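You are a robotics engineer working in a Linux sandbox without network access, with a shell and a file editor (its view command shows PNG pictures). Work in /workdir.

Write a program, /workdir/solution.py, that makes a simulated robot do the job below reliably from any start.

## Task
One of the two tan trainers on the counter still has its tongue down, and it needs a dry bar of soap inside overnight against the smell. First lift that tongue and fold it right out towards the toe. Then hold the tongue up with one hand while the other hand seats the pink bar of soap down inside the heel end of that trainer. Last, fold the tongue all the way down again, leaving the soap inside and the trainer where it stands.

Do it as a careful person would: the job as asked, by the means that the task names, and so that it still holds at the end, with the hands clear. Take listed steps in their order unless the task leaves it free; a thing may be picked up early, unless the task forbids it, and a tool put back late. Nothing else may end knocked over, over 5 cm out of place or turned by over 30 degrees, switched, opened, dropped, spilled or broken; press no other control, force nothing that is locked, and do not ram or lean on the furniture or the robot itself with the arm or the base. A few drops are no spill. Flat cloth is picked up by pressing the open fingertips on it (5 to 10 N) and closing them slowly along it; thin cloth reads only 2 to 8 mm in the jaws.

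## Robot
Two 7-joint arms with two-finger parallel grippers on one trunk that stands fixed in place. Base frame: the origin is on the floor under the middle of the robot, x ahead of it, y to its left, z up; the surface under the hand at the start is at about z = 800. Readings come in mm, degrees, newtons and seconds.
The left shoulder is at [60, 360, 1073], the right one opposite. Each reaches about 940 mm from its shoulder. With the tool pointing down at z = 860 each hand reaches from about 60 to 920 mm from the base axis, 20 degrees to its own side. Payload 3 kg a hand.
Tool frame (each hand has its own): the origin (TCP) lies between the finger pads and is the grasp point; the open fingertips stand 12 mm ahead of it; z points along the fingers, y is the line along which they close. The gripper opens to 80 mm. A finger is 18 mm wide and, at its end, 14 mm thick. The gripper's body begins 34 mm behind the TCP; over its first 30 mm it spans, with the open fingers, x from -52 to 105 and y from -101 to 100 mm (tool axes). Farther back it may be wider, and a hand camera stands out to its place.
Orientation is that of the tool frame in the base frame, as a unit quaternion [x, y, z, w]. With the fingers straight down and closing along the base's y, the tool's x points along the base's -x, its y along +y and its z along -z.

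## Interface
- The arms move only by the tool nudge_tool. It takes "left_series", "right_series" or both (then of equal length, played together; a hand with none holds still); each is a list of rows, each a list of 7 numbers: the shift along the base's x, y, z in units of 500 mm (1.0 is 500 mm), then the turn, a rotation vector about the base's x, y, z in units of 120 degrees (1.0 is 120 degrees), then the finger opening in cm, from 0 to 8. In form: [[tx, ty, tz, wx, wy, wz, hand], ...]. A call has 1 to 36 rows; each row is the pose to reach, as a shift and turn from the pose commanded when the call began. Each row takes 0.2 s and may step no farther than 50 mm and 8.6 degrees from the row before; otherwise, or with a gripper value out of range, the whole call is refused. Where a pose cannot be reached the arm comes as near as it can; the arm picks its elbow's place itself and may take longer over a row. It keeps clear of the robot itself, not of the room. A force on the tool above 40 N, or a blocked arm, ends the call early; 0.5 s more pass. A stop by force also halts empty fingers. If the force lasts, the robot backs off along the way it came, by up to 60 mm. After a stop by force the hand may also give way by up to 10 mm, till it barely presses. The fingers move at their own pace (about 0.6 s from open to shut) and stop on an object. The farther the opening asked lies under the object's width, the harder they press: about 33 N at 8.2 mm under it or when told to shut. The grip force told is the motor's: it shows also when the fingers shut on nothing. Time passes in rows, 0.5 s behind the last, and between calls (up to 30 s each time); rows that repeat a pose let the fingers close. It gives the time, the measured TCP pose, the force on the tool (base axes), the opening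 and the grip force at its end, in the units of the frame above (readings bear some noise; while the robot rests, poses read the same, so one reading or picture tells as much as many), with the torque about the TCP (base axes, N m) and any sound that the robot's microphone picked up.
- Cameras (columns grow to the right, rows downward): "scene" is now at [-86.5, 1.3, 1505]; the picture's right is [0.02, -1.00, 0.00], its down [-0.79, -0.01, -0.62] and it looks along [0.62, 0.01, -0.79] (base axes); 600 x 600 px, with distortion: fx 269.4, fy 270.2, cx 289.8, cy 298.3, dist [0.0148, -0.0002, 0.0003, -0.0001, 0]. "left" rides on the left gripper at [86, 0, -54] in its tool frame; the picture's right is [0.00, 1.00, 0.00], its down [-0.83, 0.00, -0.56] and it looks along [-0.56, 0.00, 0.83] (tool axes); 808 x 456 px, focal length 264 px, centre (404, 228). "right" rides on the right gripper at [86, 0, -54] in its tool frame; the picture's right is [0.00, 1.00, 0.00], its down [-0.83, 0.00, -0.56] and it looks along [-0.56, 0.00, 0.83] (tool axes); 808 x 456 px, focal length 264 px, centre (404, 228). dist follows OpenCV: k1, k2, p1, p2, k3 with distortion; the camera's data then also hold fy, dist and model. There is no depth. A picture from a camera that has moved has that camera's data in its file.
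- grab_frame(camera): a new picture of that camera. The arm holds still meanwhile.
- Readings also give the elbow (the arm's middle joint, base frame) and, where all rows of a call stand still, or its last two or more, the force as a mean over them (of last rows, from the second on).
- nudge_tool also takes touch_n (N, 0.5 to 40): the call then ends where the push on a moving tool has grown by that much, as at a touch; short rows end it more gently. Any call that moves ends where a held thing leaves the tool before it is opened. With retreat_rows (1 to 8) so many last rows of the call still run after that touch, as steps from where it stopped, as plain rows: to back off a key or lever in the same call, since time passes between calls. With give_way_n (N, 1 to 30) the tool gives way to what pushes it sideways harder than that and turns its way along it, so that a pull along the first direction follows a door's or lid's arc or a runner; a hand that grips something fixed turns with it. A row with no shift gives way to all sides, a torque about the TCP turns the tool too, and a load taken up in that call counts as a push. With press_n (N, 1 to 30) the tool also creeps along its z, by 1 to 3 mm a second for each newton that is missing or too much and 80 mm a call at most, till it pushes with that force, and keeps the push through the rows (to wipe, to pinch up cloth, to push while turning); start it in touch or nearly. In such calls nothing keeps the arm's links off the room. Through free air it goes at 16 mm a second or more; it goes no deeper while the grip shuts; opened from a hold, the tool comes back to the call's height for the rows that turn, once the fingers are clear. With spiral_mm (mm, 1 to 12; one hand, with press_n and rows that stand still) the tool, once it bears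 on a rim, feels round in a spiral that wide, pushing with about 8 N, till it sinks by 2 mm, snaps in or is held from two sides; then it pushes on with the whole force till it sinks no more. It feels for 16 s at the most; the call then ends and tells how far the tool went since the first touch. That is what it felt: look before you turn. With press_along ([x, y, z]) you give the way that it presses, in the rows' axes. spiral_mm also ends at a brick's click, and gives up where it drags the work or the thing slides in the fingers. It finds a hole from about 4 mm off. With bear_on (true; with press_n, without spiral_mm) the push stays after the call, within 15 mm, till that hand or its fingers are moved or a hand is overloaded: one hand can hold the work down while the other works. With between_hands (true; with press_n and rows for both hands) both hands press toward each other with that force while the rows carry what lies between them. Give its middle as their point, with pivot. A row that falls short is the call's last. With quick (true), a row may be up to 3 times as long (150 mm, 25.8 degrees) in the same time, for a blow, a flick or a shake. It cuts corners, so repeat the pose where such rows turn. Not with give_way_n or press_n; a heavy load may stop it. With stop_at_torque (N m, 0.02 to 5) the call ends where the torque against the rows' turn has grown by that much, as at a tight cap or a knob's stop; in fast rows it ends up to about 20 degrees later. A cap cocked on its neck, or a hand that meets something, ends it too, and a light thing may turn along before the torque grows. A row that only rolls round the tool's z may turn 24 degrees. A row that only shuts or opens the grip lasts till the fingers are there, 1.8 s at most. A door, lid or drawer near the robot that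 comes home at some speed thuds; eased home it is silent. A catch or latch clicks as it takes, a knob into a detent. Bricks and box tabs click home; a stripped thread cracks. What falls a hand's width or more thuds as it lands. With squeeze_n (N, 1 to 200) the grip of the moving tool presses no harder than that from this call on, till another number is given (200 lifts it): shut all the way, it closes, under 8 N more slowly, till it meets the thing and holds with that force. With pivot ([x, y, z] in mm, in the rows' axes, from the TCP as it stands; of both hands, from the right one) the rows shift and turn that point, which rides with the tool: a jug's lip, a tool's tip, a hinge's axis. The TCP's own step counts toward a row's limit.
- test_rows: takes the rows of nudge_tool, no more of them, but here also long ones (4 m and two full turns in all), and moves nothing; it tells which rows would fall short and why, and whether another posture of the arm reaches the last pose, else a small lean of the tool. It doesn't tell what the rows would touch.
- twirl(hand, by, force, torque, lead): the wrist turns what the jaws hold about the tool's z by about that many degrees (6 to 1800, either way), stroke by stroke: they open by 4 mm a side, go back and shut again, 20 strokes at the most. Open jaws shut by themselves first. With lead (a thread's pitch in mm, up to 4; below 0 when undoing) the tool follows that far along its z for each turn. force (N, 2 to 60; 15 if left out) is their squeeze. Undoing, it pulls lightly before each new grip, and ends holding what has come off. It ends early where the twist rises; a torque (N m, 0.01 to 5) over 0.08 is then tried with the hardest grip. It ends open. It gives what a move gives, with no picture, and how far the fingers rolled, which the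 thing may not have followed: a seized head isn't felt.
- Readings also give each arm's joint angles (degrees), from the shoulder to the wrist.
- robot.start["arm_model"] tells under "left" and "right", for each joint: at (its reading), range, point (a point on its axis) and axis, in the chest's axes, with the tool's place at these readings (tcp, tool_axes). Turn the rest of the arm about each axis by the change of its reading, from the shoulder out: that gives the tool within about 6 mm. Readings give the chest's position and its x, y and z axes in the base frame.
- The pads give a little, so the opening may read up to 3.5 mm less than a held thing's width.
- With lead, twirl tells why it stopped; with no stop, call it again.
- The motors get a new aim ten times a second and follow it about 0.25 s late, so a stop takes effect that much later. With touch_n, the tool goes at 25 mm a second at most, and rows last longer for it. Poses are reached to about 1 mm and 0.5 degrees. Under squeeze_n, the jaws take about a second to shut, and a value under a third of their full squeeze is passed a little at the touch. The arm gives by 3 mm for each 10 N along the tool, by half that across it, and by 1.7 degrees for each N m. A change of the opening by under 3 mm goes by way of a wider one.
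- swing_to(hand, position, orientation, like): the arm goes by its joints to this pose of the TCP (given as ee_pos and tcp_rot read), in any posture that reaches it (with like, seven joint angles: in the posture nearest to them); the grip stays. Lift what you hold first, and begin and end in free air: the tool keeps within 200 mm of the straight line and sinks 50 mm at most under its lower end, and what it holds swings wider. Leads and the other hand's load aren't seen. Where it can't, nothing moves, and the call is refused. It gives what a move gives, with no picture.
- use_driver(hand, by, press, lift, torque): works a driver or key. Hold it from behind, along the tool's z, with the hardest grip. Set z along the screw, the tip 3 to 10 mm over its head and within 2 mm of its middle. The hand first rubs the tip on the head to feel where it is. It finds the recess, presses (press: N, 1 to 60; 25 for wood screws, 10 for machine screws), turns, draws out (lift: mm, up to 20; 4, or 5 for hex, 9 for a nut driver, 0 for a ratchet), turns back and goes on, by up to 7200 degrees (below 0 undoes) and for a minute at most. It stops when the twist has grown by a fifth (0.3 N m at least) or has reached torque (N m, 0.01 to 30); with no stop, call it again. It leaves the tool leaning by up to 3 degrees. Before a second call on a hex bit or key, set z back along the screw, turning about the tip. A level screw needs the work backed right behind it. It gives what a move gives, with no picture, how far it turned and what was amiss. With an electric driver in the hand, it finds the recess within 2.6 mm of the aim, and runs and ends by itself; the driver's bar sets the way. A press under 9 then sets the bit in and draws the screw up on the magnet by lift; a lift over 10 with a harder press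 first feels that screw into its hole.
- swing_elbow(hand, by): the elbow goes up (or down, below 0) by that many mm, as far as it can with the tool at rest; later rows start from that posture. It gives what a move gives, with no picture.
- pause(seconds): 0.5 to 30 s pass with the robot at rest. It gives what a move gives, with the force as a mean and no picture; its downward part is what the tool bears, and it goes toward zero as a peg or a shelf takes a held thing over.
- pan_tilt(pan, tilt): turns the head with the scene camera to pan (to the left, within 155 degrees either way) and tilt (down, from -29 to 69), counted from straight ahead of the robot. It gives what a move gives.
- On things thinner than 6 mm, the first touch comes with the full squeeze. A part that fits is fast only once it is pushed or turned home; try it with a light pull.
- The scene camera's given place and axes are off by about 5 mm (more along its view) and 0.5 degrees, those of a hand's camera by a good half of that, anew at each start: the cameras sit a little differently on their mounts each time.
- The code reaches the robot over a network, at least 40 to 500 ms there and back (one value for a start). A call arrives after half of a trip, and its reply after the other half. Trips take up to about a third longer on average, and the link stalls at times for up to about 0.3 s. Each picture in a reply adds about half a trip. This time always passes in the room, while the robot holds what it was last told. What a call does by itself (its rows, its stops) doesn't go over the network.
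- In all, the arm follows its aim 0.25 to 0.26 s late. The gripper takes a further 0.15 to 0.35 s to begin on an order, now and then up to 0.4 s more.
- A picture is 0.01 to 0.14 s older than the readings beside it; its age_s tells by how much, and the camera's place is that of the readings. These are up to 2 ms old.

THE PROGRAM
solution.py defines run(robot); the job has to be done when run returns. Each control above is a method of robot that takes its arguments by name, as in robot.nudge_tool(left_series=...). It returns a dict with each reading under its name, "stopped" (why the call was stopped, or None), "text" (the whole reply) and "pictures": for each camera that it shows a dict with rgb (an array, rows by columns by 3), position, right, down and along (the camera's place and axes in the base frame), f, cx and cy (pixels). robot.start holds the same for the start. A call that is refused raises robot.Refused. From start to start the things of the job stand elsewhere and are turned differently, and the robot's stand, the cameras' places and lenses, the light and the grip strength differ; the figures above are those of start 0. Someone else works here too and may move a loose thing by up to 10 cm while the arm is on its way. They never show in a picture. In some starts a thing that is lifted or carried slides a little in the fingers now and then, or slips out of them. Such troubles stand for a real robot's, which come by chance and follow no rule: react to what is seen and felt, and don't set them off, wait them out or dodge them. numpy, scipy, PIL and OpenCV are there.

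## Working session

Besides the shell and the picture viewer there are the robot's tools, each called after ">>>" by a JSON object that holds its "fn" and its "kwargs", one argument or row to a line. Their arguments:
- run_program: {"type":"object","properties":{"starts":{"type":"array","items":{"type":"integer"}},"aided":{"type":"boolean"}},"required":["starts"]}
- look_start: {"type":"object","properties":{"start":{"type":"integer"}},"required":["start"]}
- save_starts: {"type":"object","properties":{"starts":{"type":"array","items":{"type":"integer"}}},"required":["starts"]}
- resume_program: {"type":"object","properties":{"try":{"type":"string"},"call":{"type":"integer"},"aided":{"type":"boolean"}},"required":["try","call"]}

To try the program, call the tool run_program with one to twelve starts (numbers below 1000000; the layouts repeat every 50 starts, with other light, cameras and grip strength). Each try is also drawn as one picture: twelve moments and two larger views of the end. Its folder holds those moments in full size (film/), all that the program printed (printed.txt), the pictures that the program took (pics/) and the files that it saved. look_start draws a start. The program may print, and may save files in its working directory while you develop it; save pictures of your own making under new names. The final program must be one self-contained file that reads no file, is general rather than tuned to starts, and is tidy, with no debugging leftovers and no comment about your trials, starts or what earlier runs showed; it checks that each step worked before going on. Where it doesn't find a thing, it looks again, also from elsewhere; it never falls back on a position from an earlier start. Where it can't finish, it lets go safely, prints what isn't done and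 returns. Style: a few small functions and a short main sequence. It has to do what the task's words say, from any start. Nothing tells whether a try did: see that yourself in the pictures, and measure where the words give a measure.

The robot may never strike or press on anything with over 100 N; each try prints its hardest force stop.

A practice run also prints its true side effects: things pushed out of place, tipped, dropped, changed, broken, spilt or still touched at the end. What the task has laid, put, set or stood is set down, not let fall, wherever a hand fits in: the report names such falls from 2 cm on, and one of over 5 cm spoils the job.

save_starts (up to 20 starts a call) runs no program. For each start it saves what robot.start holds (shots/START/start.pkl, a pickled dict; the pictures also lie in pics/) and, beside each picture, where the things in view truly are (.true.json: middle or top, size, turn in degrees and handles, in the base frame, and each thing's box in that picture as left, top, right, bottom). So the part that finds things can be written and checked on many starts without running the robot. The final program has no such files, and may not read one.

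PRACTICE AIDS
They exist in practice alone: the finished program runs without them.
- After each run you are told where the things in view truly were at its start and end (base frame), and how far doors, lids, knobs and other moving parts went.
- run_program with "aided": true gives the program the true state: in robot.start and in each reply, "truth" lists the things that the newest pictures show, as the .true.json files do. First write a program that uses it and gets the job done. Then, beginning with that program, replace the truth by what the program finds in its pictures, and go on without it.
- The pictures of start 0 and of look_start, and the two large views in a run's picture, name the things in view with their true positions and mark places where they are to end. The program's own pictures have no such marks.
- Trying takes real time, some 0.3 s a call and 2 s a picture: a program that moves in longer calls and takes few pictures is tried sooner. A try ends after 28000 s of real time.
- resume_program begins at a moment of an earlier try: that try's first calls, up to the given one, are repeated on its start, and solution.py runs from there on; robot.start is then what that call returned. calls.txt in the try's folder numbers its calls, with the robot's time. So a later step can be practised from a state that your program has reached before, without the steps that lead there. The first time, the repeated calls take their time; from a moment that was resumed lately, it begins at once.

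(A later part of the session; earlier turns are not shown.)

```bash
cd /workdir && wc -l solution.py && python -c "import ast;ast.parse(open('solution.py').read())" && sed -n 1,330p solution.py
```

```text
879 solution.py
"""Fold a trainer's tongue out, seat the bar of soap in its heel and fold the tongue back.

The trainer's collar is too narrow for fingers that hold the bar across its width. So the left
hand picks the bar up and passes it to the right hand, which takes it across its thickness,
stands it on edge on the footbed and tips it flat there. Lengths are in mm, angles in degrees.
"""
import contextlib
import itertools

import cv2
import numpy as np
from scipy.optimize import least_squares
from scipy.spatial.transform import Rotation


class Failed(Exception):
    """A step did not work and cannot be made to."""


# ---------------------------------------------------------------- geometry

class Pose:
    """A place and a rotation. Poses chain with *, and calling one maps points."""

    def __init__(self, place=(0, 0, 0), rotation=None):
        self.place = np.array(place, float)
        self.rotation = Rotation.identity() if rotation is None else rotation

    def __mul__(self, other):
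        return Pose(self(other.place), self.rotation * other.rotation)

    def __call__(self, points):
        return np.asarray(points, float) @ self.rotation.as_matrix().T + self.place

    @property
    def yaw(self):
        x, y, _ = self.rotation.apply((1, 0, 0))
        return np.degrees(np.arctan2(y, x))

    def inverse(self):
        return Pose(-self.rotation.inv().apply(self.place), self.rotation.inv())

    def raised(self, height):
        return Pose(self.place + (0, 0, height), self.rotation)


def at(x, y, z):
    return Pose((x, y, z))


def turn(axes, *angles):
    return Pose(rotation=Rotation.from_euler(axes, angles if len(axes) > 1 else angles[0], degrees=True))


def tool(x, y, z, tilt=0, roll=0):
    """A hand pointing down, its top leaning back by tilt and to the right by roll."""
    return at(x, y, z) * turn('XY', roll, 180 - tilt)


def standing(x, y, yaw):
    return at(x, y, 0) * turn('z', yaw)


def stood(points, stands):
    """The points as they lie for each (x, y, yaw) of stands."""
    x, y, yaw = np.asarray(stands, float).T[..., None]
    cos, sin = np.cos(np.radians(yaw)), np.sin(np.radians(yaw))
    u, v, z = points.T
    return np.stack([x + cos * u - sin * v, y + sin * u + cos * v, z + 0 * x], axis=-1)


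def grid(*axes):
    return np.array(list(itertools.product(*axes)), float)


def near(a, b, distance, angle):
    return (np.linalg.norm(a.place - b.place) < distance
            and np.degrees((a.rotation * b.rotation.inv()).magnitude()) < angle)


def way(corners, step):
    """Poses along straight lines through the corners, at most step mm and 7 degrees apart."""
    poses = []
    for a, b in zip(corners, corners[1:]):
        shift, spin = b.place - a.place, (b.rotation * a.rotation.inv()).as_rotvec()
        count = 1 + int(max(np.linalg.norm(shift) / step, np.degrees(np.linalg.norm(spin)) / 7))
        poses += [Pose(a.place + shift * part, Rotation.from_rotvec(spin * part) * a.rotation)
                  for part in np.arange(1, count + 1) / count]
    return poses


# ---------------------------------------------------------------- what the things look like

COUNTER, FOOTBED = 800, 836

# The trainer's frame: x towards the toe, y to the left, the origin under the tongue's hinge.
HINGE = at(0, 0, 888)
COLLAR = at(-140, -3, 0)
# Outlines run with their brighter side to the left.
COLLAR_LINES = [
    [(-173, -28.5, 897), (-191.6, -16.7, 909), (-197.3, -10.7, 919), (-199.6, -1.9, 920),
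     (-196.8, 6.1, 918.5), (-190.4, 12.2, 908), (-174, 22.4, 898.6)],
    [(-198, -26, 906), (-206, -15, 917.6), (-209, -1.3, 922.7), (-204, 13.7, 921), (-192.3, 24.3, 913.8)],
    [(-110, -30.3, 904.6), (-126, -38.5, 906.3)], [(-126.3, 32.7, 906.3), (-110, 24.6, 904.6)]]
TONGUE_LINES = [
    [(-107.5, 22.7, 909.6), (-110.4, 16.1, 911), (-110.3, -16.4, 910.7), (-106.6, -27.9, 910.4)],
    [(-98, -32.1, 910), (-76, -34.5, 904.5), (-51.3, -31.5, 904.4), (-38.7, -29.3, 905), (-10, -25.7, 892)],
    [(-10, 25.5, 892.4), (-31.4, 28.7, 901.7), (-46.3, 31.2, 904.6), (-85.5, 33.4, 910.8), (-98, 32, 911)]]
# With the tongue lifted, the gap between the eyelets and the label under the tongue show instead.
GAP_LINES = [
    [(-24.1, -21.3, 889.6), (-40.5, -22, 894.3), (-65.6, -27.4, 898.4), (-95, -27.9, 900.4), (-107.6, -29.4, 904.6)],
    [(-108.4, 24.9, 902.2), (-94.7, 22.1, 900.2), (-63.7, 21.9, 893.6), (-36, 17.6, 886.4), (-23.7, 17.3, 888.4)]]
LABEL_LINE = [
    (-77.5, -7.6, 904.2), (-98.3, -6.9, 906.6), (-98.8, 19.6, 905.8), (-78, 19.4, 903.8), (-77.5, -7.6, 904.2)]
# Spots on and round one half of a trainer with its tongue down, each with its brightness.
TRAINER_SHADES = np.array([
    (-95, 0, 914, .8), (-95, 20, 913, .7), (-70, 0, 911, .7), (-70, 20, 910, .7), (-45, 0, 905, .7),
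    (-45, 18, 904, .7), (-22, 10, 897, .7), (-122, 0, 905, .2), (-122, 16, 905, .2), (-145, 0, 905, .2),
    (-145, 20, 905, .2), (-168, 8, 905, .3), (-140, 46, 908, .8), (-162, 37, 903, .5), (-122, 35, 906, .6),
    (-10, 34, 875, .5), (-45, 42, 870, .4), (-208, 0, 890, .6), (-212, 0, 858, .3), (-208, 20, 860, .3),
    (-220, 0, 820, .7), (-212, 26, 820, .7), (-250, 0, 800, .8), (-245, 40, 800, .8), (-215, 66, 800, .8)])
# One finger pad of a shut hand, in the tool's frame.
PAD_LINE = np.array([(7.7, 3, 11.2), (7.8, 9.6, 11.2), (9.4, 8.9, -4.1), (-11.4, 7.1, -5.7), (-11.6, .5, -5.8)])


def rounded_box(half, corner, edge):
    round_, up = grid(np.linspace(.01, 6.23, 72), np.linspace(-1.5, 1.5, 16)).T
    radius = corner - edge + edge * np.cos(up)
    return np.column_stack([np.sign(np.cos(round_)) * (half[0] - corner) + radius * np.cos(round_),
                            np.sign(np.sin(round_)) * (half[1] - corner) + radius * np.sin(round_),
                            np.sign(up) * (half[2] - edge) + edge * np.sin(up)])


# The soap's frame: x along its length, z through its thickness, the origin in its middle.
SOAP_SKIN = rounded_box((43.5, 27.5, 14.5), 23, 10)
SOAP_LYING = at(0, 0, COUNTER + 15)
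SOAP_ON_EDGE = at(0, 0, COUNTER + 29) * turn('x', -90)
SOAP_ON_END = at(0, 0, COUNTER + 43.5) * turn('y', 90)


# ---------------------------------------------------------------- seeing

class Picture:
    def __init__(self, data, correction=Pose()):
        self.rgb = data['rgb'].astype(np.float32)
        grey = self.rgb.mean(axis=2)
        self.grey = grey / np.percentile(grey, 85)
        self.blurred = {}
        axes = np.column_stack([data['right'], data['down'], data['along']])
        self.camera = Pose(data['position'], Rotation.from_matrix(axes)) * correction
        self.focal = np.array([data['f'], data.get('fy', data['f'])])
        self.centre = np.array([data['cx'], data['cy']])
        self.bend = data['dist'][0] if 'dist' in data else 0

    def project(self, points):
        local = self.camera.inverse()(points)
        flat = local[..., :2] / np.maximum(local[..., 2:], 1)
        return self.centre + self.focal * flat * (1 + self.bend * (flat ** 2).sum(-1, keepdims=True))

    def onto_level(self, pixels, height):
        rays = self.camera.rotation.apply(np.c_[(pixels - self.centre) / self.focal, np.ones(len(pixels))])
        return self.camera.place + rays * (height - self.camera.place[2]) / np.minimum(rays[:, 2:], -.01)

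    def shade(self, pixels, blur):
        if blur not in self.blurred:
            self.blurred[blur] = cv2.GaussianBlur(self.grey, (0, 0), blur)
        return cv2.remap(self.blurred[blur], pixels.astype(np.float32), None, cv2.INTER_LINEAR,
                         borderMode=cv2.BORDER_REPLICATE)

    def contrast(self, ends, width):
        """How much brighter the picture is on the left of each set of line pieces than on the right."""
        first, last = np.split(self.project(ends), 2, axis=-2)
        across = (last - first)[..., ::-1] * (1, -1)
        across *= width / np.maximum(np.linalg.norm(across, axis=-1, keepdims=True), 1e-6)
        middle = (first + last) / 2
        return np.tanh(2 * (self.shade(middle + across, .7 * width) - self.shade(middle - across, .7 * width))).mean(-1)


def pieces(lines, length):
    """Cuts lines into short pieces; gives all their first ends, then all their last ends."""
    cuts = [np.linspace(a, b, 2 + int(np.linalg.norm(np.subtract(b, a)) / length))
            for line in lines for a, b in zip(line, line[1:])]
    return np.vstack([cut[:-1] for cut in cuts] + [cut[1:] for cut in cuts])


def climb(score, best, step):
    """Looks for the best three numbers on finer and finer grids, with sharper and sharper edges."""
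    for scale, width in ((1, 4), (.5, 2.5), (.2, 1.5), (.08, 1.2)):
        tried = best + scale * np.array(step) * grid(*[range(-4, 5)] * 3)
        scores = score(tried, width)
        best = tried[scores.argmax()]
    return best, scores.max()


def camera_correction(picture, hand, opening):
    """The shift of a hand's camera on its mount, from where the finger pads appear."""
    pad = PAD_LINE + (0, opening / 2, 0)
    ends = hand(pieces([pad, pad[::-1] * (1, -1, 1)], 1.5))
    shift, score = climb(lambda tried, width: picture.contrast(ends - tried[:, None], width), np.zeros(3), (2, 2, 2))
    return Pose(picture.camera.rotation.inv().apply(shift)) if score > .2 else Pose()


def spot_trainer(picture):
    """Roughly where a trainer stands with its tongue down, or None."""
    spots = np.vstack([TRAINER_SHADES, TRAINER_SHADES[TRAINER_SHADES[:, 1] > 0] * (1, -1, 1, 1)])
    wanted = spots[:, 3] - spots[:, 3].mean()
    stands = grid(range(480, 920, 8), range(-250, 350, 8), range(-48, 61, 6))
    scores = []
    for some in np.array_split(stands, 8):
        seen = picture.shade(picture.project(stood(spots[:, :3], some)), 1.2)
        seen -= seen.mean(axis=1, keepdims=True)
        scores += list(seen @ wanted / np.linalg.norm(wanted) / np.sqrt((seen ** 2).sum(axis=1) + .1))
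    return standing(*stands[np.argmax(scores)]) if max(scores) > .84 else None


def tongue_angle(picture, shoe):
    """How far the tongue is folded out: from its label if that shows, else from its upper face."""
    def best(lines, angles, play):
        ends = HINGE.inverse()(pieces(lines, 4))
        folded = np.array([(HINGE * turn('y', angle))(ends) for angle in angles])
        scores = np.max([picture.contrast(shoe(folded + (0, v, 0)), 1.5) for v in range(-play, play + 1)], axis=0)
        return angles[scores.argmax()], scores.max()

    angle, score = best([LABEL_LINE], range(45, 164), play=8)
    return angle if score > .46 else best(TONGUE_LINES, range(-2, 45), play=0)[0]


def fit_trainer(picture, guess):
    """The pose of the trainer that stands within 110 mm of the guess and its tongue's angle, or None."""
    def fit(lines, start):
        ends = pieces(lines, 4) - COLLAR.place
        best, score = climb(lambda tried, width: picture.contrast(frame(stood(ends, tried)), width), start, (2, 2, 1.5))
        return best, frame * standing(*best) * COLLAR.inverse(), score

    frame = guess * COLLAR
    stands = grid(range(-108, 109, 4), range(-108, 109, 4), range(-24, 25, 6))
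    stands = stands[np.hypot(stands[:, 0], stands[:, 1]) < 110]
    scores = picture.contrast(frame(stood(pieces(COLLAR_LINES, 10) - COLLAR.place, stands)), 4)
    stand, shoe, _ = fit(COLLAR_LINES, stands[scores.argmax()])
    angle = tongue_angle(picture, shoe)
    _, shoe, score = fit(COLLAR_LINES + (TONGUE_LINES if angle < 5 else GAP_LINES if angle >= 45 else []), stand)
    return (shoe, tongue_angle(picture, shoe)) if score > .22 else None


def pink_outline(picture):
    """The outline of the largest soap-pink patch, or None."""
    colour = cv2.GaussianBlur(picture.rgb, (0, 0), .8) + 8
    grey = colour.mean(axis=2)
    low, high = np.percentile(grey, (60, 90))
    tint = np.log(colour / np.median(colour[(grey >= low) & (grey <= high)], axis=0))
    red, blue = tint[..., 0] - tint[..., 1], tint[..., 2] - tint[..., 1]
    pink = (red > .18) & (red < .7) & (blue > .1 * red) & (blue < .7 * red)
    outlines = cv2.findContours(pink.astype(np.uint8), cv2.RETR_EXTERNAL, cv2.CHAIN_APPROX_NONE)[0]
    outline = max(outlines, key=cv2.contourArea, default=None)
    return None if outline is None or cv2.contourArea(outline) < 80 else outline[:, 0].astype(float)


def fit_soap(pictures, guess, doubt):
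    """The soap's pose and the misfit in pixels. Doubt is how far each shift and turn of the guess may be off."""
    ways = np.array([(np.cos(a), np.sin(a)) for a in np.radians(range(0, 360, 10))]).T
    outlines = [pink_outline(picture) for picture in pictures]
    if any(outline is None for outline in outlines):
        return guess, np.inf
    extents = [(outline @ ways).max(axis=0) + .3 for outline in outlines]

    def pose(change):
        change = change * doubt
        return guess * Pose(change[:3], Rotation.from_rotvec(np.radians(change[3:])))

    def misfit(change):
        skin = pose(change)(SOAP_SKIN)
        return np.concatenate([(p.project(skin) @ ways).max(axis=0) - e for p, e in zip(pictures, extents)])

    best = least_squares(lambda change: np.r_[misfit(change), 1.5 * change], np.zeros(6), loss='soft_l1').x
    return pose(best), np.median(np.abs(misfit(best)))


def soap_on_counter(picture):
    """The pose of the soap if it is seen whole on the counter, flat or standing, else None."""
    def fit(rest, doubt):
        level = picture.onto_level(outline, rest.place[2])[:, :2]
        x, y = np.linalg.svd(level - level.mean(axis=0), full_matrices=False)[2][0]
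        return fit_soap([picture], standing(*level.mean(axis=0), np.degrees(np.arctan2(y, x))) * rest, doubt)

    outline = pink_outline(picture)
    if outline is None:
        return None
    fits = [fit(SOAP_LYING, (30, 30, 0, 0, 0, 60)), fit(SOAP_ON_EDGE, (30, 0, 30, 0, 60, 0)),
            *[fit(turn('z', yaw) * SOAP_ON_END, (0, 30, 30, 60, 0, 0)) for yaw in (30, 90, 150)]]
    soap, misfit = min(fits, key=lambda fitted: fitted[1] + (0 if lies_flat(fitted[0]) else .5))
    return soap if misfit < 3 else None


def lies_flat(soap):
    return abs(soap.rotation.apply((0, 0, 1))[2]) > .7


def shows_lettering(picture, soap):
    """Whether the face of the soap that looks along its z bears the lettering."""
    face = grid(np.arange(-12, 12, .25), np.arange(-22, 22, .25), [15]).reshape(96, -1, 3)[..., [1, 0, 2]]
    pixels = picture.project(soap(face))
    grain = picture.shade(pixels, 1) / picture.shade(pixels, 5) - 1
    strips = np.sqrt((grain ** 2).reshape(12, -1).mean(axis=1))
    return strips.max() > 1.8 * np.sort(strips)[2]


def soap_in_trainer(picture, shoe):
    """How far along the trainer the soap lies inside it, or None."""
    outline = pink_outline(picture)
    if outline is None:
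        return None
    spots = shoe.inverse()(picture.onto_level(outline, FOOTBED + 22))
    u, v, _ = (spots.min(axis=0) + spots.max(axis=0)) / 2
    return u if -190 < u < 0 and abs(v) < 35 else None


# ---------------------------------------------------------------- moving

# The widths that the fingers read on each thing.
WIDTHS = {'tongue': (58, 74), 'soap width': (42, 58), 'soap thickness': (22, 34)}
# Where each hand waits, and its joint angles there with the elbow high and the wrist straight.
PARKED = {'left': (tool(370, 420, 1130), [0, -44, 0, 149, 0, 75, 0]),
          'right': (tool(300, -420, 1130), [-16, -60, 1, 158, 1, 83, -15])}


class Hand:
    """One arm with its gripper and camera. Both hands share the newest readings."""

    def __init__(self, robot, side, readings):
        self.robot, self.side, self.readings = robot, side, readings
```

```bash
cd /workdir && sed -n 330,620p solution.py
```

```text
        self.robot, self.side, self.readings = robot, side, readings
        self.opening, self.load = 80, None
        self.correction = camera_correction(Picture(readings['pictures'][side]), self.pose, self.width)

    @property
    def pose(self):
        return Pose(self.readings[self.side + '_ee_pos'], Rotation.from_quat(self.readings[self.side + '_tcp_rot']))

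    @property
    def width(self):
        return self.readings[self.side + '_gripper_width']

    @property
    def force(self):
        return np.array(self.readings[self.side + '_wrist_force'])

    @property
    def turned_over(self):
        """Whether the shoulder has turned over, which keeps the elbow from rising."""
        return abs(self.readings[self.side + '_joint angles'][0]) > 100

    @property
    def slipped(self):
        return self.load is not None and not self.holds(self.load)

    def look(self):
        self.readings.update(self.robot.grab_frame(camera=self.side))
        return Picture(self.readings['pictures'][self.side], self.correction)

    def wait(self, seconds):
        self.readings.update(self.robot.pause(seconds=seconds))

    def series(self, poses):
        here = self.pose
        rows = [[*(pose.place - here.place) / 500,
                 *(pose.rotation * here.rotation.inv()).as_rotvec(degrees=True) / 120, self.opening / 10]
                for pose in poses]
        return {self.side + '_series': np.array(rows).tolist()}

    def reaches(self, *goals):
        return 'every row is in reach' in self.robot.test_rows(**self.series(goals))['text']

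    def go(self, *goals, step=36, **options):
        """Moves through the goals; says whether the hand arrived."""
        poses = way([self.pose, *goals], step)
        for first in range(0, len(poses), 36):
            some = poses[first:first + 36]
            self.readings.update(self.robot.nudge_tool(**self.series(some), **options))
            if self.readings['stopped'] or not ('press_n' in options or near(self.pose, some[-1], 8, 3)):
                return False
        return True

    def move(self, *goals, **options):
        if not self.go(*goals, **options):
            raise Failed(self.readings['stopped'] or f'the {self.side} hand fell short')

    def feel(self, goal, force=4):
        """Moves gently until something is touched; says whether the way was free."""
        self.wait(.5)
        free = self.force
        for _ in range(5):
            before = self.pose
            if self.go(goal, step=2.5, touch_n=force):
                return True
            self.wait(.5)
            if np.linalg.norm(self.force - free) > .75 * force or near(self.pose, before, 1.5, 1):
                break
        return False

    def set_opening(self, opening, squeeze=200):
        self.opening, self.load = opening, None
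        self.go(self.pose, squeeze_n=squeeze)
        self.wait(1)

    def grip(self, thing, squeeze=200):
        self.set_opening(0, squeeze)
        self.load = thing

    def holds(self, thing):
        narrowest, widest = WIDTHS[thing]
        return self.load == thing and narrowest < self.width < widest

    def check(self, thing):
        if not self.holds(thing):
            raise Failed(f'the {self.side} hand has lost its grip on the {thing.split()[0]}')

    def lift_elbow(self):
        self.readings.update(self.robot.swing_elbow(hand=self.side, by=300))

    def swing(self, goal, posture):
        with contextlib.suppress(self.robot.Refused):
            self.readings.update(self.robot.swing_to(hand=self.side, position=goal.place.tolist(),
                                                     orientation=goal.rotation.as_quat().tolist(), like=posture))

    def park(self):
        """Takes the empty hand up and out of the way, with the elbow high."""
        if self.load:
            self.set_opening(80)
        if self.pose.place[2] < 1030:
            self.go(self.pose.raised(1040 - self.pose.place[2]))
        self.opening = 80
        spot, posture = PARKED[self.side]
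        if not near(self.pose, spot, 10, 5):
            self.lift_elbow()
            if not self.go(spot) and not self.readings['stopped']:
                self.swing(spot, posture)
            self.lift_elbow()


def survey(robot, left, right):
    """Pictures of the counter from the head and from the parked hands, one at a time."""
    for pan in (0, -20, 20):
        robot.pan_tilt(pan=pan, tilt=50)
        yield Picture(robot.grab_frame(camera='scene')['pictures']['scene'])
        if pan == 0:
            yield right.look()
            yield left.look()


# ---------------------------------------------------------------- the tongue

LEFT_SHOULDER = np.array([60, 360, 1073])
VIEW = tool(-100, 0, 1020, tilt=-8)
RIGHT_OUT, HELD_UP = 159, 151


def find_trainer(pictures):
    for picture in pictures:
        shoe = spot_trainer(picture)
        if shoe:
            return shoe
    raise Failed('no trainer with its tongue down is in sight')


def inspect_trainer(left, shoe):
    """Looks from above until the trainer is where it was expected; gives its pose and the tongue's angle."""
    view = VIEW
    for _ in range(5):
        left.move(shoe * view)
        found = fit_trainer(left.look(), shoe)
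        if found and view is VIEW and near(found[0], shoe, 15, 6):
            return found
        shoe, view = (found[0], VIEW) if found else (shoe, at(-50, 0, 90) * VIEW)
    raise Failed('the trainer cannot be made out from above')


def stretch(pose):
    """The distance from the left shoulder to the wrist for this pose of the hand."""
    x, y, z = (pose * at(0, 0, -207)).inverse()(LEFT_SHOULDER)
    return np.hypot(np.hypot(x, y) - 88, z)


def upright(poses):
    """The first of these poses that the left arm reaches with a little to spare."""
    return min(poses, key=lambda pose: max(stretch(pose), 711))


def tongue_grip(shoe, angle, roll=0):
    """The left hand's pose for a pinch across the tongue's widest part."""
    spot = (HINGE * turn('y', angle + 15))((-90, 0, 0))
    tilts = range(-6, 40) if roll else np.arange(max(0, angle - 90) / 4, 40)
    return upright(shoe * tool(*spot, tilt, roll) * at(0, 0, -3) for tilt in tilts)


def clear_of(grip):
    return upright(grip * turn('y', -tilt) * at(0, 0, -50) for tilt in range(20))


def pinch_tongue(left, grip):
    left.move(clear_of(grip))
    if left.feel(grip):
        left.grip('tongue', squeeze=6)
    return left.holds('tongue')


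def release_tongue(left):
    left.set_opening(80)
    left.go(clear_of(left.pose))


def fold_tongue(left, shoe, angle, *stops):
    """Pinches the tongue, leads it round its hinge to each stop in turn, and looks at what came of it."""
    if pinch_tongue(left, tongue_grip(shoe, angle)):
        for stop in stops:
            while angle != stop and left.holds('tongue'):
                leg = np.clip(stop, angle - 30, angle + 30)
                left.go(*[tongue_grip(shoe, a) for a in np.linspace(angle, leg, 6)[1:]])
                angle = leg
    release_tongue(left)
    return inspect_trainer(left, shoe)


def open_tongue(left, shoe):
    shoe, angle = inspect_trainer(left, shoe)
    for _ in range(3):
        shoe, angle = fold_tongue(left, shoe, angle, RIGHT_OUT, HELD_UP)
        if angle > HELD_UP - 8:
            return shoe
    raise Failed('the tongue does not fold out')


def hold_tongue(left, shoe):
    """Takes hold of the open tongue, leaning left to leave the other arm room over the heel."""
    for attempt in range(4):
        shoe, angle = inspect_trainer(left, shoe)
        left.lift_elbow()
        if left.turned_over and attempt == 0:
            left.park()
            left.swing(*PARKED['left'])
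        elif angle < HELD_UP - 15:
            shoe = open_tongue(left, shoe)
        elif pinch_tongue(left, tongue_grip(shoe, angle, roll=-15)):
            return shoe
        else:
            release_tongue(left)
    raise Failed('the open tongue cannot be held')


def press_tongue(left, shoe):
    left.opening = 12
    left.move(shoe * tool(-85, 0, 955))
    left.feel(shoe * tool(-85, 0, 918), force=3)
    left.move(shoe * tool(-85, 0, 955))
    left.opening = 80
    return inspect_trainer(left, shoe)


def close_tongue(left, shoe):
    shoe, angle = inspect_trainer(left, shoe)
    for _ in range(3):
        if angle > 10:
            shoe, angle = fold_tongue(left, shoe, angle, 0)
        if angle <= 10:
            shoe, angle = press_tongue(left, shoe)
        if angle <= 2:
            return shoe
    raise Failed('the tongue does not stay down')


# ---------------------------------------------------------------- fetching the soap

# The two grips in the soap's frame.
WIDTH_GRIP = tool(25, 0, 1, tilt=-20) * at(0, 0, -3)
THICKNESS_GRIP = turn('x', 90) * tool(0, 0, 13, tilt=33) * at(0, 0, -3)
HAND_CORNERS = np.vstack([grid((-22, 22), np.linspace(-102, 102, 7), (-34, -80)),
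                          [(-52, 0, -38), (-52, 0, -80), (105, 0, -42)]])
# Nearer to the trainers than this, the hand that drags the soap has to lean away from them.
CROWDED = 170


def free_spot(shoe):
    """A place on the counter well to the right of the heel."""
    return at(420, shoe(COLLAR.place)[1] - 190, 0)


def find_soap(pictures):
    for picture in pictures:
        soap = soap_on_counter(picture)
        if soap:
            return soap
    raise Failed('the soap is not in sight on the counter')


def from_trainers(shoe, points):
    """The level offsets of points from the strip in which the pair of trainers stands."""
    local = shoe.inverse()(points)[..., :2]
    return local - np.clip(local, (-160, 0), (40, 130))


def pick_grip(left, soap, shoe):
    """A grip on one end of flat soap that is in reach and clear of the trainers, or None."""
    if not lies_flat(soap):
        return None
    for end in sorted((soap, soap * turn('z', 180)), key=lambda pose: abs(pose.yaw)):
        grip = end * WIDTH_GRIP
        clear = np.linalg.norm(from_trainers(shoe, grip(HAND_CORNERS)), axis=1).min() > 64
        if abs(end.yaw) < 110 and clear and stretch(grip.raised(140)) < 711 and left.reaches(grip.raised(140), grip):
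            return grip
    return None


def plan_drag(soap, shoe, facing):
    """How far from the soap's middle the fingertips are to press, and the shifts that they then make."""
    room = np.linalg.norm(from_trainers(shoe, soap.place))
    back = facing((-1, 0, 0))
    to_spot = (free_spot(shoe).place - soap.place) * (1, 1, 0)
    if not lies_flat(soap):
        across = soap.rotation.apply((0, 0, 50))
        return 3 * back, [max(across, -across, key=(back if room < 110 else to_spot * (3, 1, 0)).dot)]
    if room < 85:
        along = soap.rotation.apply((90, 0, 0))
```

```bash
cd /workdir && sed -n 620,880p solution.py
```

```text
        along = soap.rotation.apply((90, 0, 0))
        return max(0, 74 - room) * back, [max(along, -along, key=to_spot.dot) + 20 * back]
    # The fingertips press behind the middle, or the soap rocks and they slide off it.
    shifts = [30 * back, to_spot] if room < CROWDED else [to_spot]
    return -4 * back - 5 * shifts[0] / max(np.linalg.norm(shifts[0]), 1), shifts


def drag_soap(right, soap, shoe):
    """Under the fingertips, slides flat soap towards where the left hand can take it, or tips standing soap over."""
    away = from_trainers(shoe, soap.place)
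    crowded = np.linalg.norm(away) < CROWDED
    facing = turn('z', shoe.yaw + crowded * np.clip(np.degrees(np.arctan2(-away[1], -away[0])), 0, 90))
    right.move(at(*soap.place) * facing * tool(-20, 0, 170))
    soap = soap_on_counter(right.look()) or soap
    offset, shifts = plan_drag(soap, shoe, facing)
    top = at(*soap.place + offset) * facing * tool(0, 0, soap.place[2] - COUNTER + 15, tilt=30 if crowded else 10)
    right.opening = 12
    right.move(top * at(0, 0, -130), top * at(0, 0, -60))
    if not right.feel(top * at(0, 0, 9)):
        for shift in shifts:
            if abs(right.pose.place[2] - top.place[2]) < 20:
                right.go(at(*shift) * top, step=8, press_n=6, press_along=[0, 0, -1])
    right.go(right.pose * at(0, 0, -60))
    right.park()


def try_grip(left, grip):
    """Goes down and shuts the fingers; says whether they hold the soap, and backs off if not."""
    left.move(grip.raised(40))
    if left.feel(grip):
        left.grip('soap width')
    if not left.holds('soap width'):
        left.set_opening(80)
        left.move(grip.raised(130))
    return left.holds('soap width')


def pick_soap(robot, left, right, shoe):
    """The left hand takes the soap across its width. Soap that cannot be taken where it lies is slid clear."""
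    soap = None
    for _ in range(6):
        if soap is None:
            left.park()
            soap = find_soap(survey(robot, left, right))
        grip = pick_grip(left, soap, shoe)
        seen = None
        if grip:
            left.move(grip.raised(180), grip.raised(130))
            seen = soap_on_counter(left.look())
            closer = seen and pick_grip(left, seen, shoe)
            if closer and near(closer, grip, 25, 12):
                if try_grip(left, closer):
                    return
                after = soap_on_counter(left.look())
                seen = after if after and np.linalg.norm(after.place - seen.place) > 10 else None
        if seen is None:
            left.park()
            drag_soap(right, find_soap(survey(robot, left, right)), shoe)
        soap = seen
    raise Failed('the soap cannot be picked up')


def hand_over(left, right, shoe):
    """The right hand takes the soap from the left; says whether its lettered face was up."""
    meeting = free_spot(shoe) * at(0, 0, 990) * turn('ZX', 32, -42)
    left.move(left.pose.raised(130), meeting * WIDTH_GRIP, step=20)
    left.check('soap width')
    right.opening = 46
    right.move(meeting * THICKNESS_GRIP * at(0, 0, -100), meeting * THICKNESS_GRIP * at(0, 0, -60))
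    pictures = left.look(), right.look()
    left.check('soap width')
    soap, misfit = fit_soap(pictures, left.pose * WIDTH_GRIP.inverse(), (8, 2, 5, 3, 20, 3))
    right.move(soap * THICKNESS_GRIP * at(0, 0, -50))
    if misfit > 4 or not right.feel(soap * THICKNESS_GRIP):
        raise Failed('the right hand cannot get round the soap')
    right.grip('soap thickness')
    right.check('soap thickness')
    left.set_opening(66)
    left.move(left.pose * at(0, 0, -80))
    left.opening = 80
    left.move(left.pose.raised(30))
    return shows_lettering(pictures[0], soap)


# ---------------------------------------------------------------- seating the soap

# Heights of the hand when its fingertips rest on the soap in the heel.
LYING_FLAT, ON_EDGE = 887, 901
# The soap's middle is to lie at least this far back.
HEEL_END = -125


def in_collar(shoe, u, z, aside=0, roll=7):
    """The right hand's pose with its fingers passing through the collar, leaning away from the left arm."""
    return shoe * tool(u, COLLAR.place[1] + aside + np.radians(roll) * (904 - z), z, tilt=17, roll=roll)


def over_rim(shoe, u, v):
    return shoe * tool(u, v, 975, tilt=20, roll=18)


def lower_soap(left, right, shoe, side):
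    """Stands the soap on edge on that side of the footbed and lets go of it, as long as the tongue is held."""
    roll = 7 if side > 0 else -2
    right.move(over_rim(shoe, -150, -120), step=20)
    for shift in (0, -4, 4):
        soap, _ = fit_soap([right.look()], right.pose * THICKNESS_GRIP.inverse(), (8, 8, 1, 3, 2, 15))
        right.check('soap thickness')
        held = right.pose.inverse() * soap
        ahead = (in_collar(Pose(), 0, 0) * held).place[0]
        u = np.clip(-142 - ahead, -144, -137) + shift
        right.move(over_rim(shoe, u, -8), step=15)
        right.check('soap thickness')
        right.feel(in_collar(shoe, u, 950, roll=roll))
        right.feel(in_collar(shoe, u, 876, roll=roll))
        right.check('soap thickness')
        left.check('tongue')
        if (right.pose * held)(SOAP_SKIN)[:, 2].min() < FOOTBED + 8:
            right.set_opening(33)
            right.move(in_collar(shoe, u, 925, roll=roll), step=10)
            return
        right.move(in_collar(shoe, u, 950, roll=roll), over_rim(shoe, u, -8), step=10)
    raise Failed('the soap does not go down into the heel')


def touch_soap(right, shoe, u, aside):
    """Sets the fingertips down inside the collar; gives the height at which the hand stops."""
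    right.opening = 4
    right.move(in_collar(shoe, u, max(922, right.pose.place[2]), aside), step=10)
    right.feel(in_collar(shoe, u, 872, aside), force=3)
    return right.pose.place[2]


def stroke_soap(right, shoe, start, end, force):
    """Slides the fingertips over the soap from one (u, aside) to another, pressing on it."""
    height = touch_soap(right, shoe, *start)
    right.go(in_collar(shoe, end[0], height, end[1]), step=1.2, press_n=force)
    right.go(right.pose.raised(12), step=10)


def lay_flat(right, shoe, side):
    """Tips the soap off its edge, away from that side, and draws it down off the wall it then leans on."""
    for towards in (side, side, -side, side):
        height = touch_soap(right, shoe, -142, 0)
        if height < LYING_FLAT:
            return
        if height > ON_EDGE:
            stroke_soap(right, shoe, (-142, 15 * side), (-142, -17 * side), force=4)
        stroke_soap(right, shoe, (-137, -7 * towards), (-149, 2 * towards), force=6)
    raise Failed('the soap does not lie flat in the heel')


def draw_back(left, shoe, u):
    """Slides soap that has come to lie too far forward in the trainer back towards the heel."""
    def fingertips(u, z):
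        return shoe * tool(u, COLLAR.place[1], z, tilt=-5)

    u = min(u + 5, -55)
    left.opening = 4
    left.move(fingertips(u, 965))
    left.feel(fingertips(u, 868), force=3)
    left.go(fingertips(-146, left.pose.place[2]), step=2, press_n=4)
    left.go(left.pose.raised(40), step=10)
    left.move(fingertips(-140, 990))
    left.opening = 80


def set_down(hand, grip):
    """Lowers the held soap until it rests on the counter, near the given pose of the hand."""
    hand.go(grip.raised(max(60, hand.pose.place[2] - grip.place[2])), grip.raised(40), step=20)
    hand.feel(grip.raised(-8))
    hand.set_opening(hand.width + 16)
    hand.go(hand.pose * at(0, 0, -50))


def let_go(left, right, shoe):
    """Frees both hands, wherever they are, and parks them. Soap that is still held is set down."""
    right.wait(.5)
    if left.holds('soap width') and right.load:
        right.set_opening(46)
    if near(right.pose, in_collar(shoe, -142, 925), 70, 20):
        right.go(in_collar(shoe, -142, 950), over_rim(shoe, -142, -8), over_rim(shoe, -150, -200), step=15)
    elif near(right.pose, left.pose, 120, 180) and not right.holds('soap thickness'):
        right.go(right.pose * at(0, 0, -70))
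    if left.load == 'tongue':
        release_tongue(left)
    if left.holds('soap width'):
        right.park()
        set_down(left, free_spot(shoe) * SOAP_LYING * WIDTH_GRIP)
    left.park()
    if right.holds('soap thickness'):
        set_down(right, free_spot(shoe) * SOAP_ON_EDGE * THICKNESS_GRIP)
    right.park()


def work_at_heel(left, right, shoe, side):
    """With the tongue held up, lowers the soap into the heel unless it is there already, and lays it flat."""
    shoe = hold_tongue(left, shoe)
    if right.load:
        lower_soap(left, right, shoe, side)
    else:
        right.opening = 4
        right.move(over_rim(shoe, -150, -200), over_rim(shoe, -142, -8))
        right.feel(in_collar(shoe, -142, 950))
    lay_flat(right, shoe, side)
    left.check('tongue')


def seat_soap(robot, left, right, shoe):
    """Brings the soap into the heel, going on from what is seen whenever a step has gone wrong."""
    seated, face_up, strokes, setbacks = False, True, 0, 0
    for _ in range(24):
        shoe, _ = inspect_trainer(left, shoe)
        lying_at = soap_in_trainer(left.look(), shoe)
        inside = lying_at is not None
        if inside and lying_at > HEEL_END:
            if strokes == 3:
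                raise Failed('the soap lies out of reach in the front of the trainer')
            draw_back(left, shoe, lying_at)
            seated, strokes = False, strokes + 1
            continue
        if inside and seated:
            return shoe
        try:
            if not inside:
                pick_soap(robot, left, right, shoe)
                face_up = hand_over(left, right, shoe)
            work_at_heel(left, right, shoe, 1 if face_up else -1)
            seated = True
        except (Failed, robot.Refused) as trouble:
            print(f'Looking at the soap again: {trouble}.')
            seated = False
            setbacks += not (left.slipped or right.slipped)
        let_go(left, right, shoe)
        if setbacks > 5:
            break
    raise Failed('the soap does not get into the heel')


# ---------------------------------------------------------------- the job

def run(robot):
    readings = dict(robot.start)
    left, right = Hand(robot, 'left', readings), Hand(robot, 'right', readings)
    steps = ['folding the tongue out', 'seating the soap in the heel', 'folding the tongue down over the soap']
    try:
        left.park()
        right.park()
        shoe = open_tongue(left, find_trainer(survey(robot, left, right)))
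        steps.pop(0)
        shoe = seat_soap(robot, left, right, shoe)
        steps.pop(0)
        shoe = close_tongue(left, shoe)
        if soap_in_trainer(left.look(), shoe) is None:
            raise Failed('the soap no longer shows in the heel')
        print('Done: the soap lies in the heel and the tongue is down.')
    except (Failed, robot.Refused) as trouble:
        print(f'Not done: {"; ".join(steps)} ({trouble}).')
    left.park()
    right.park()
```

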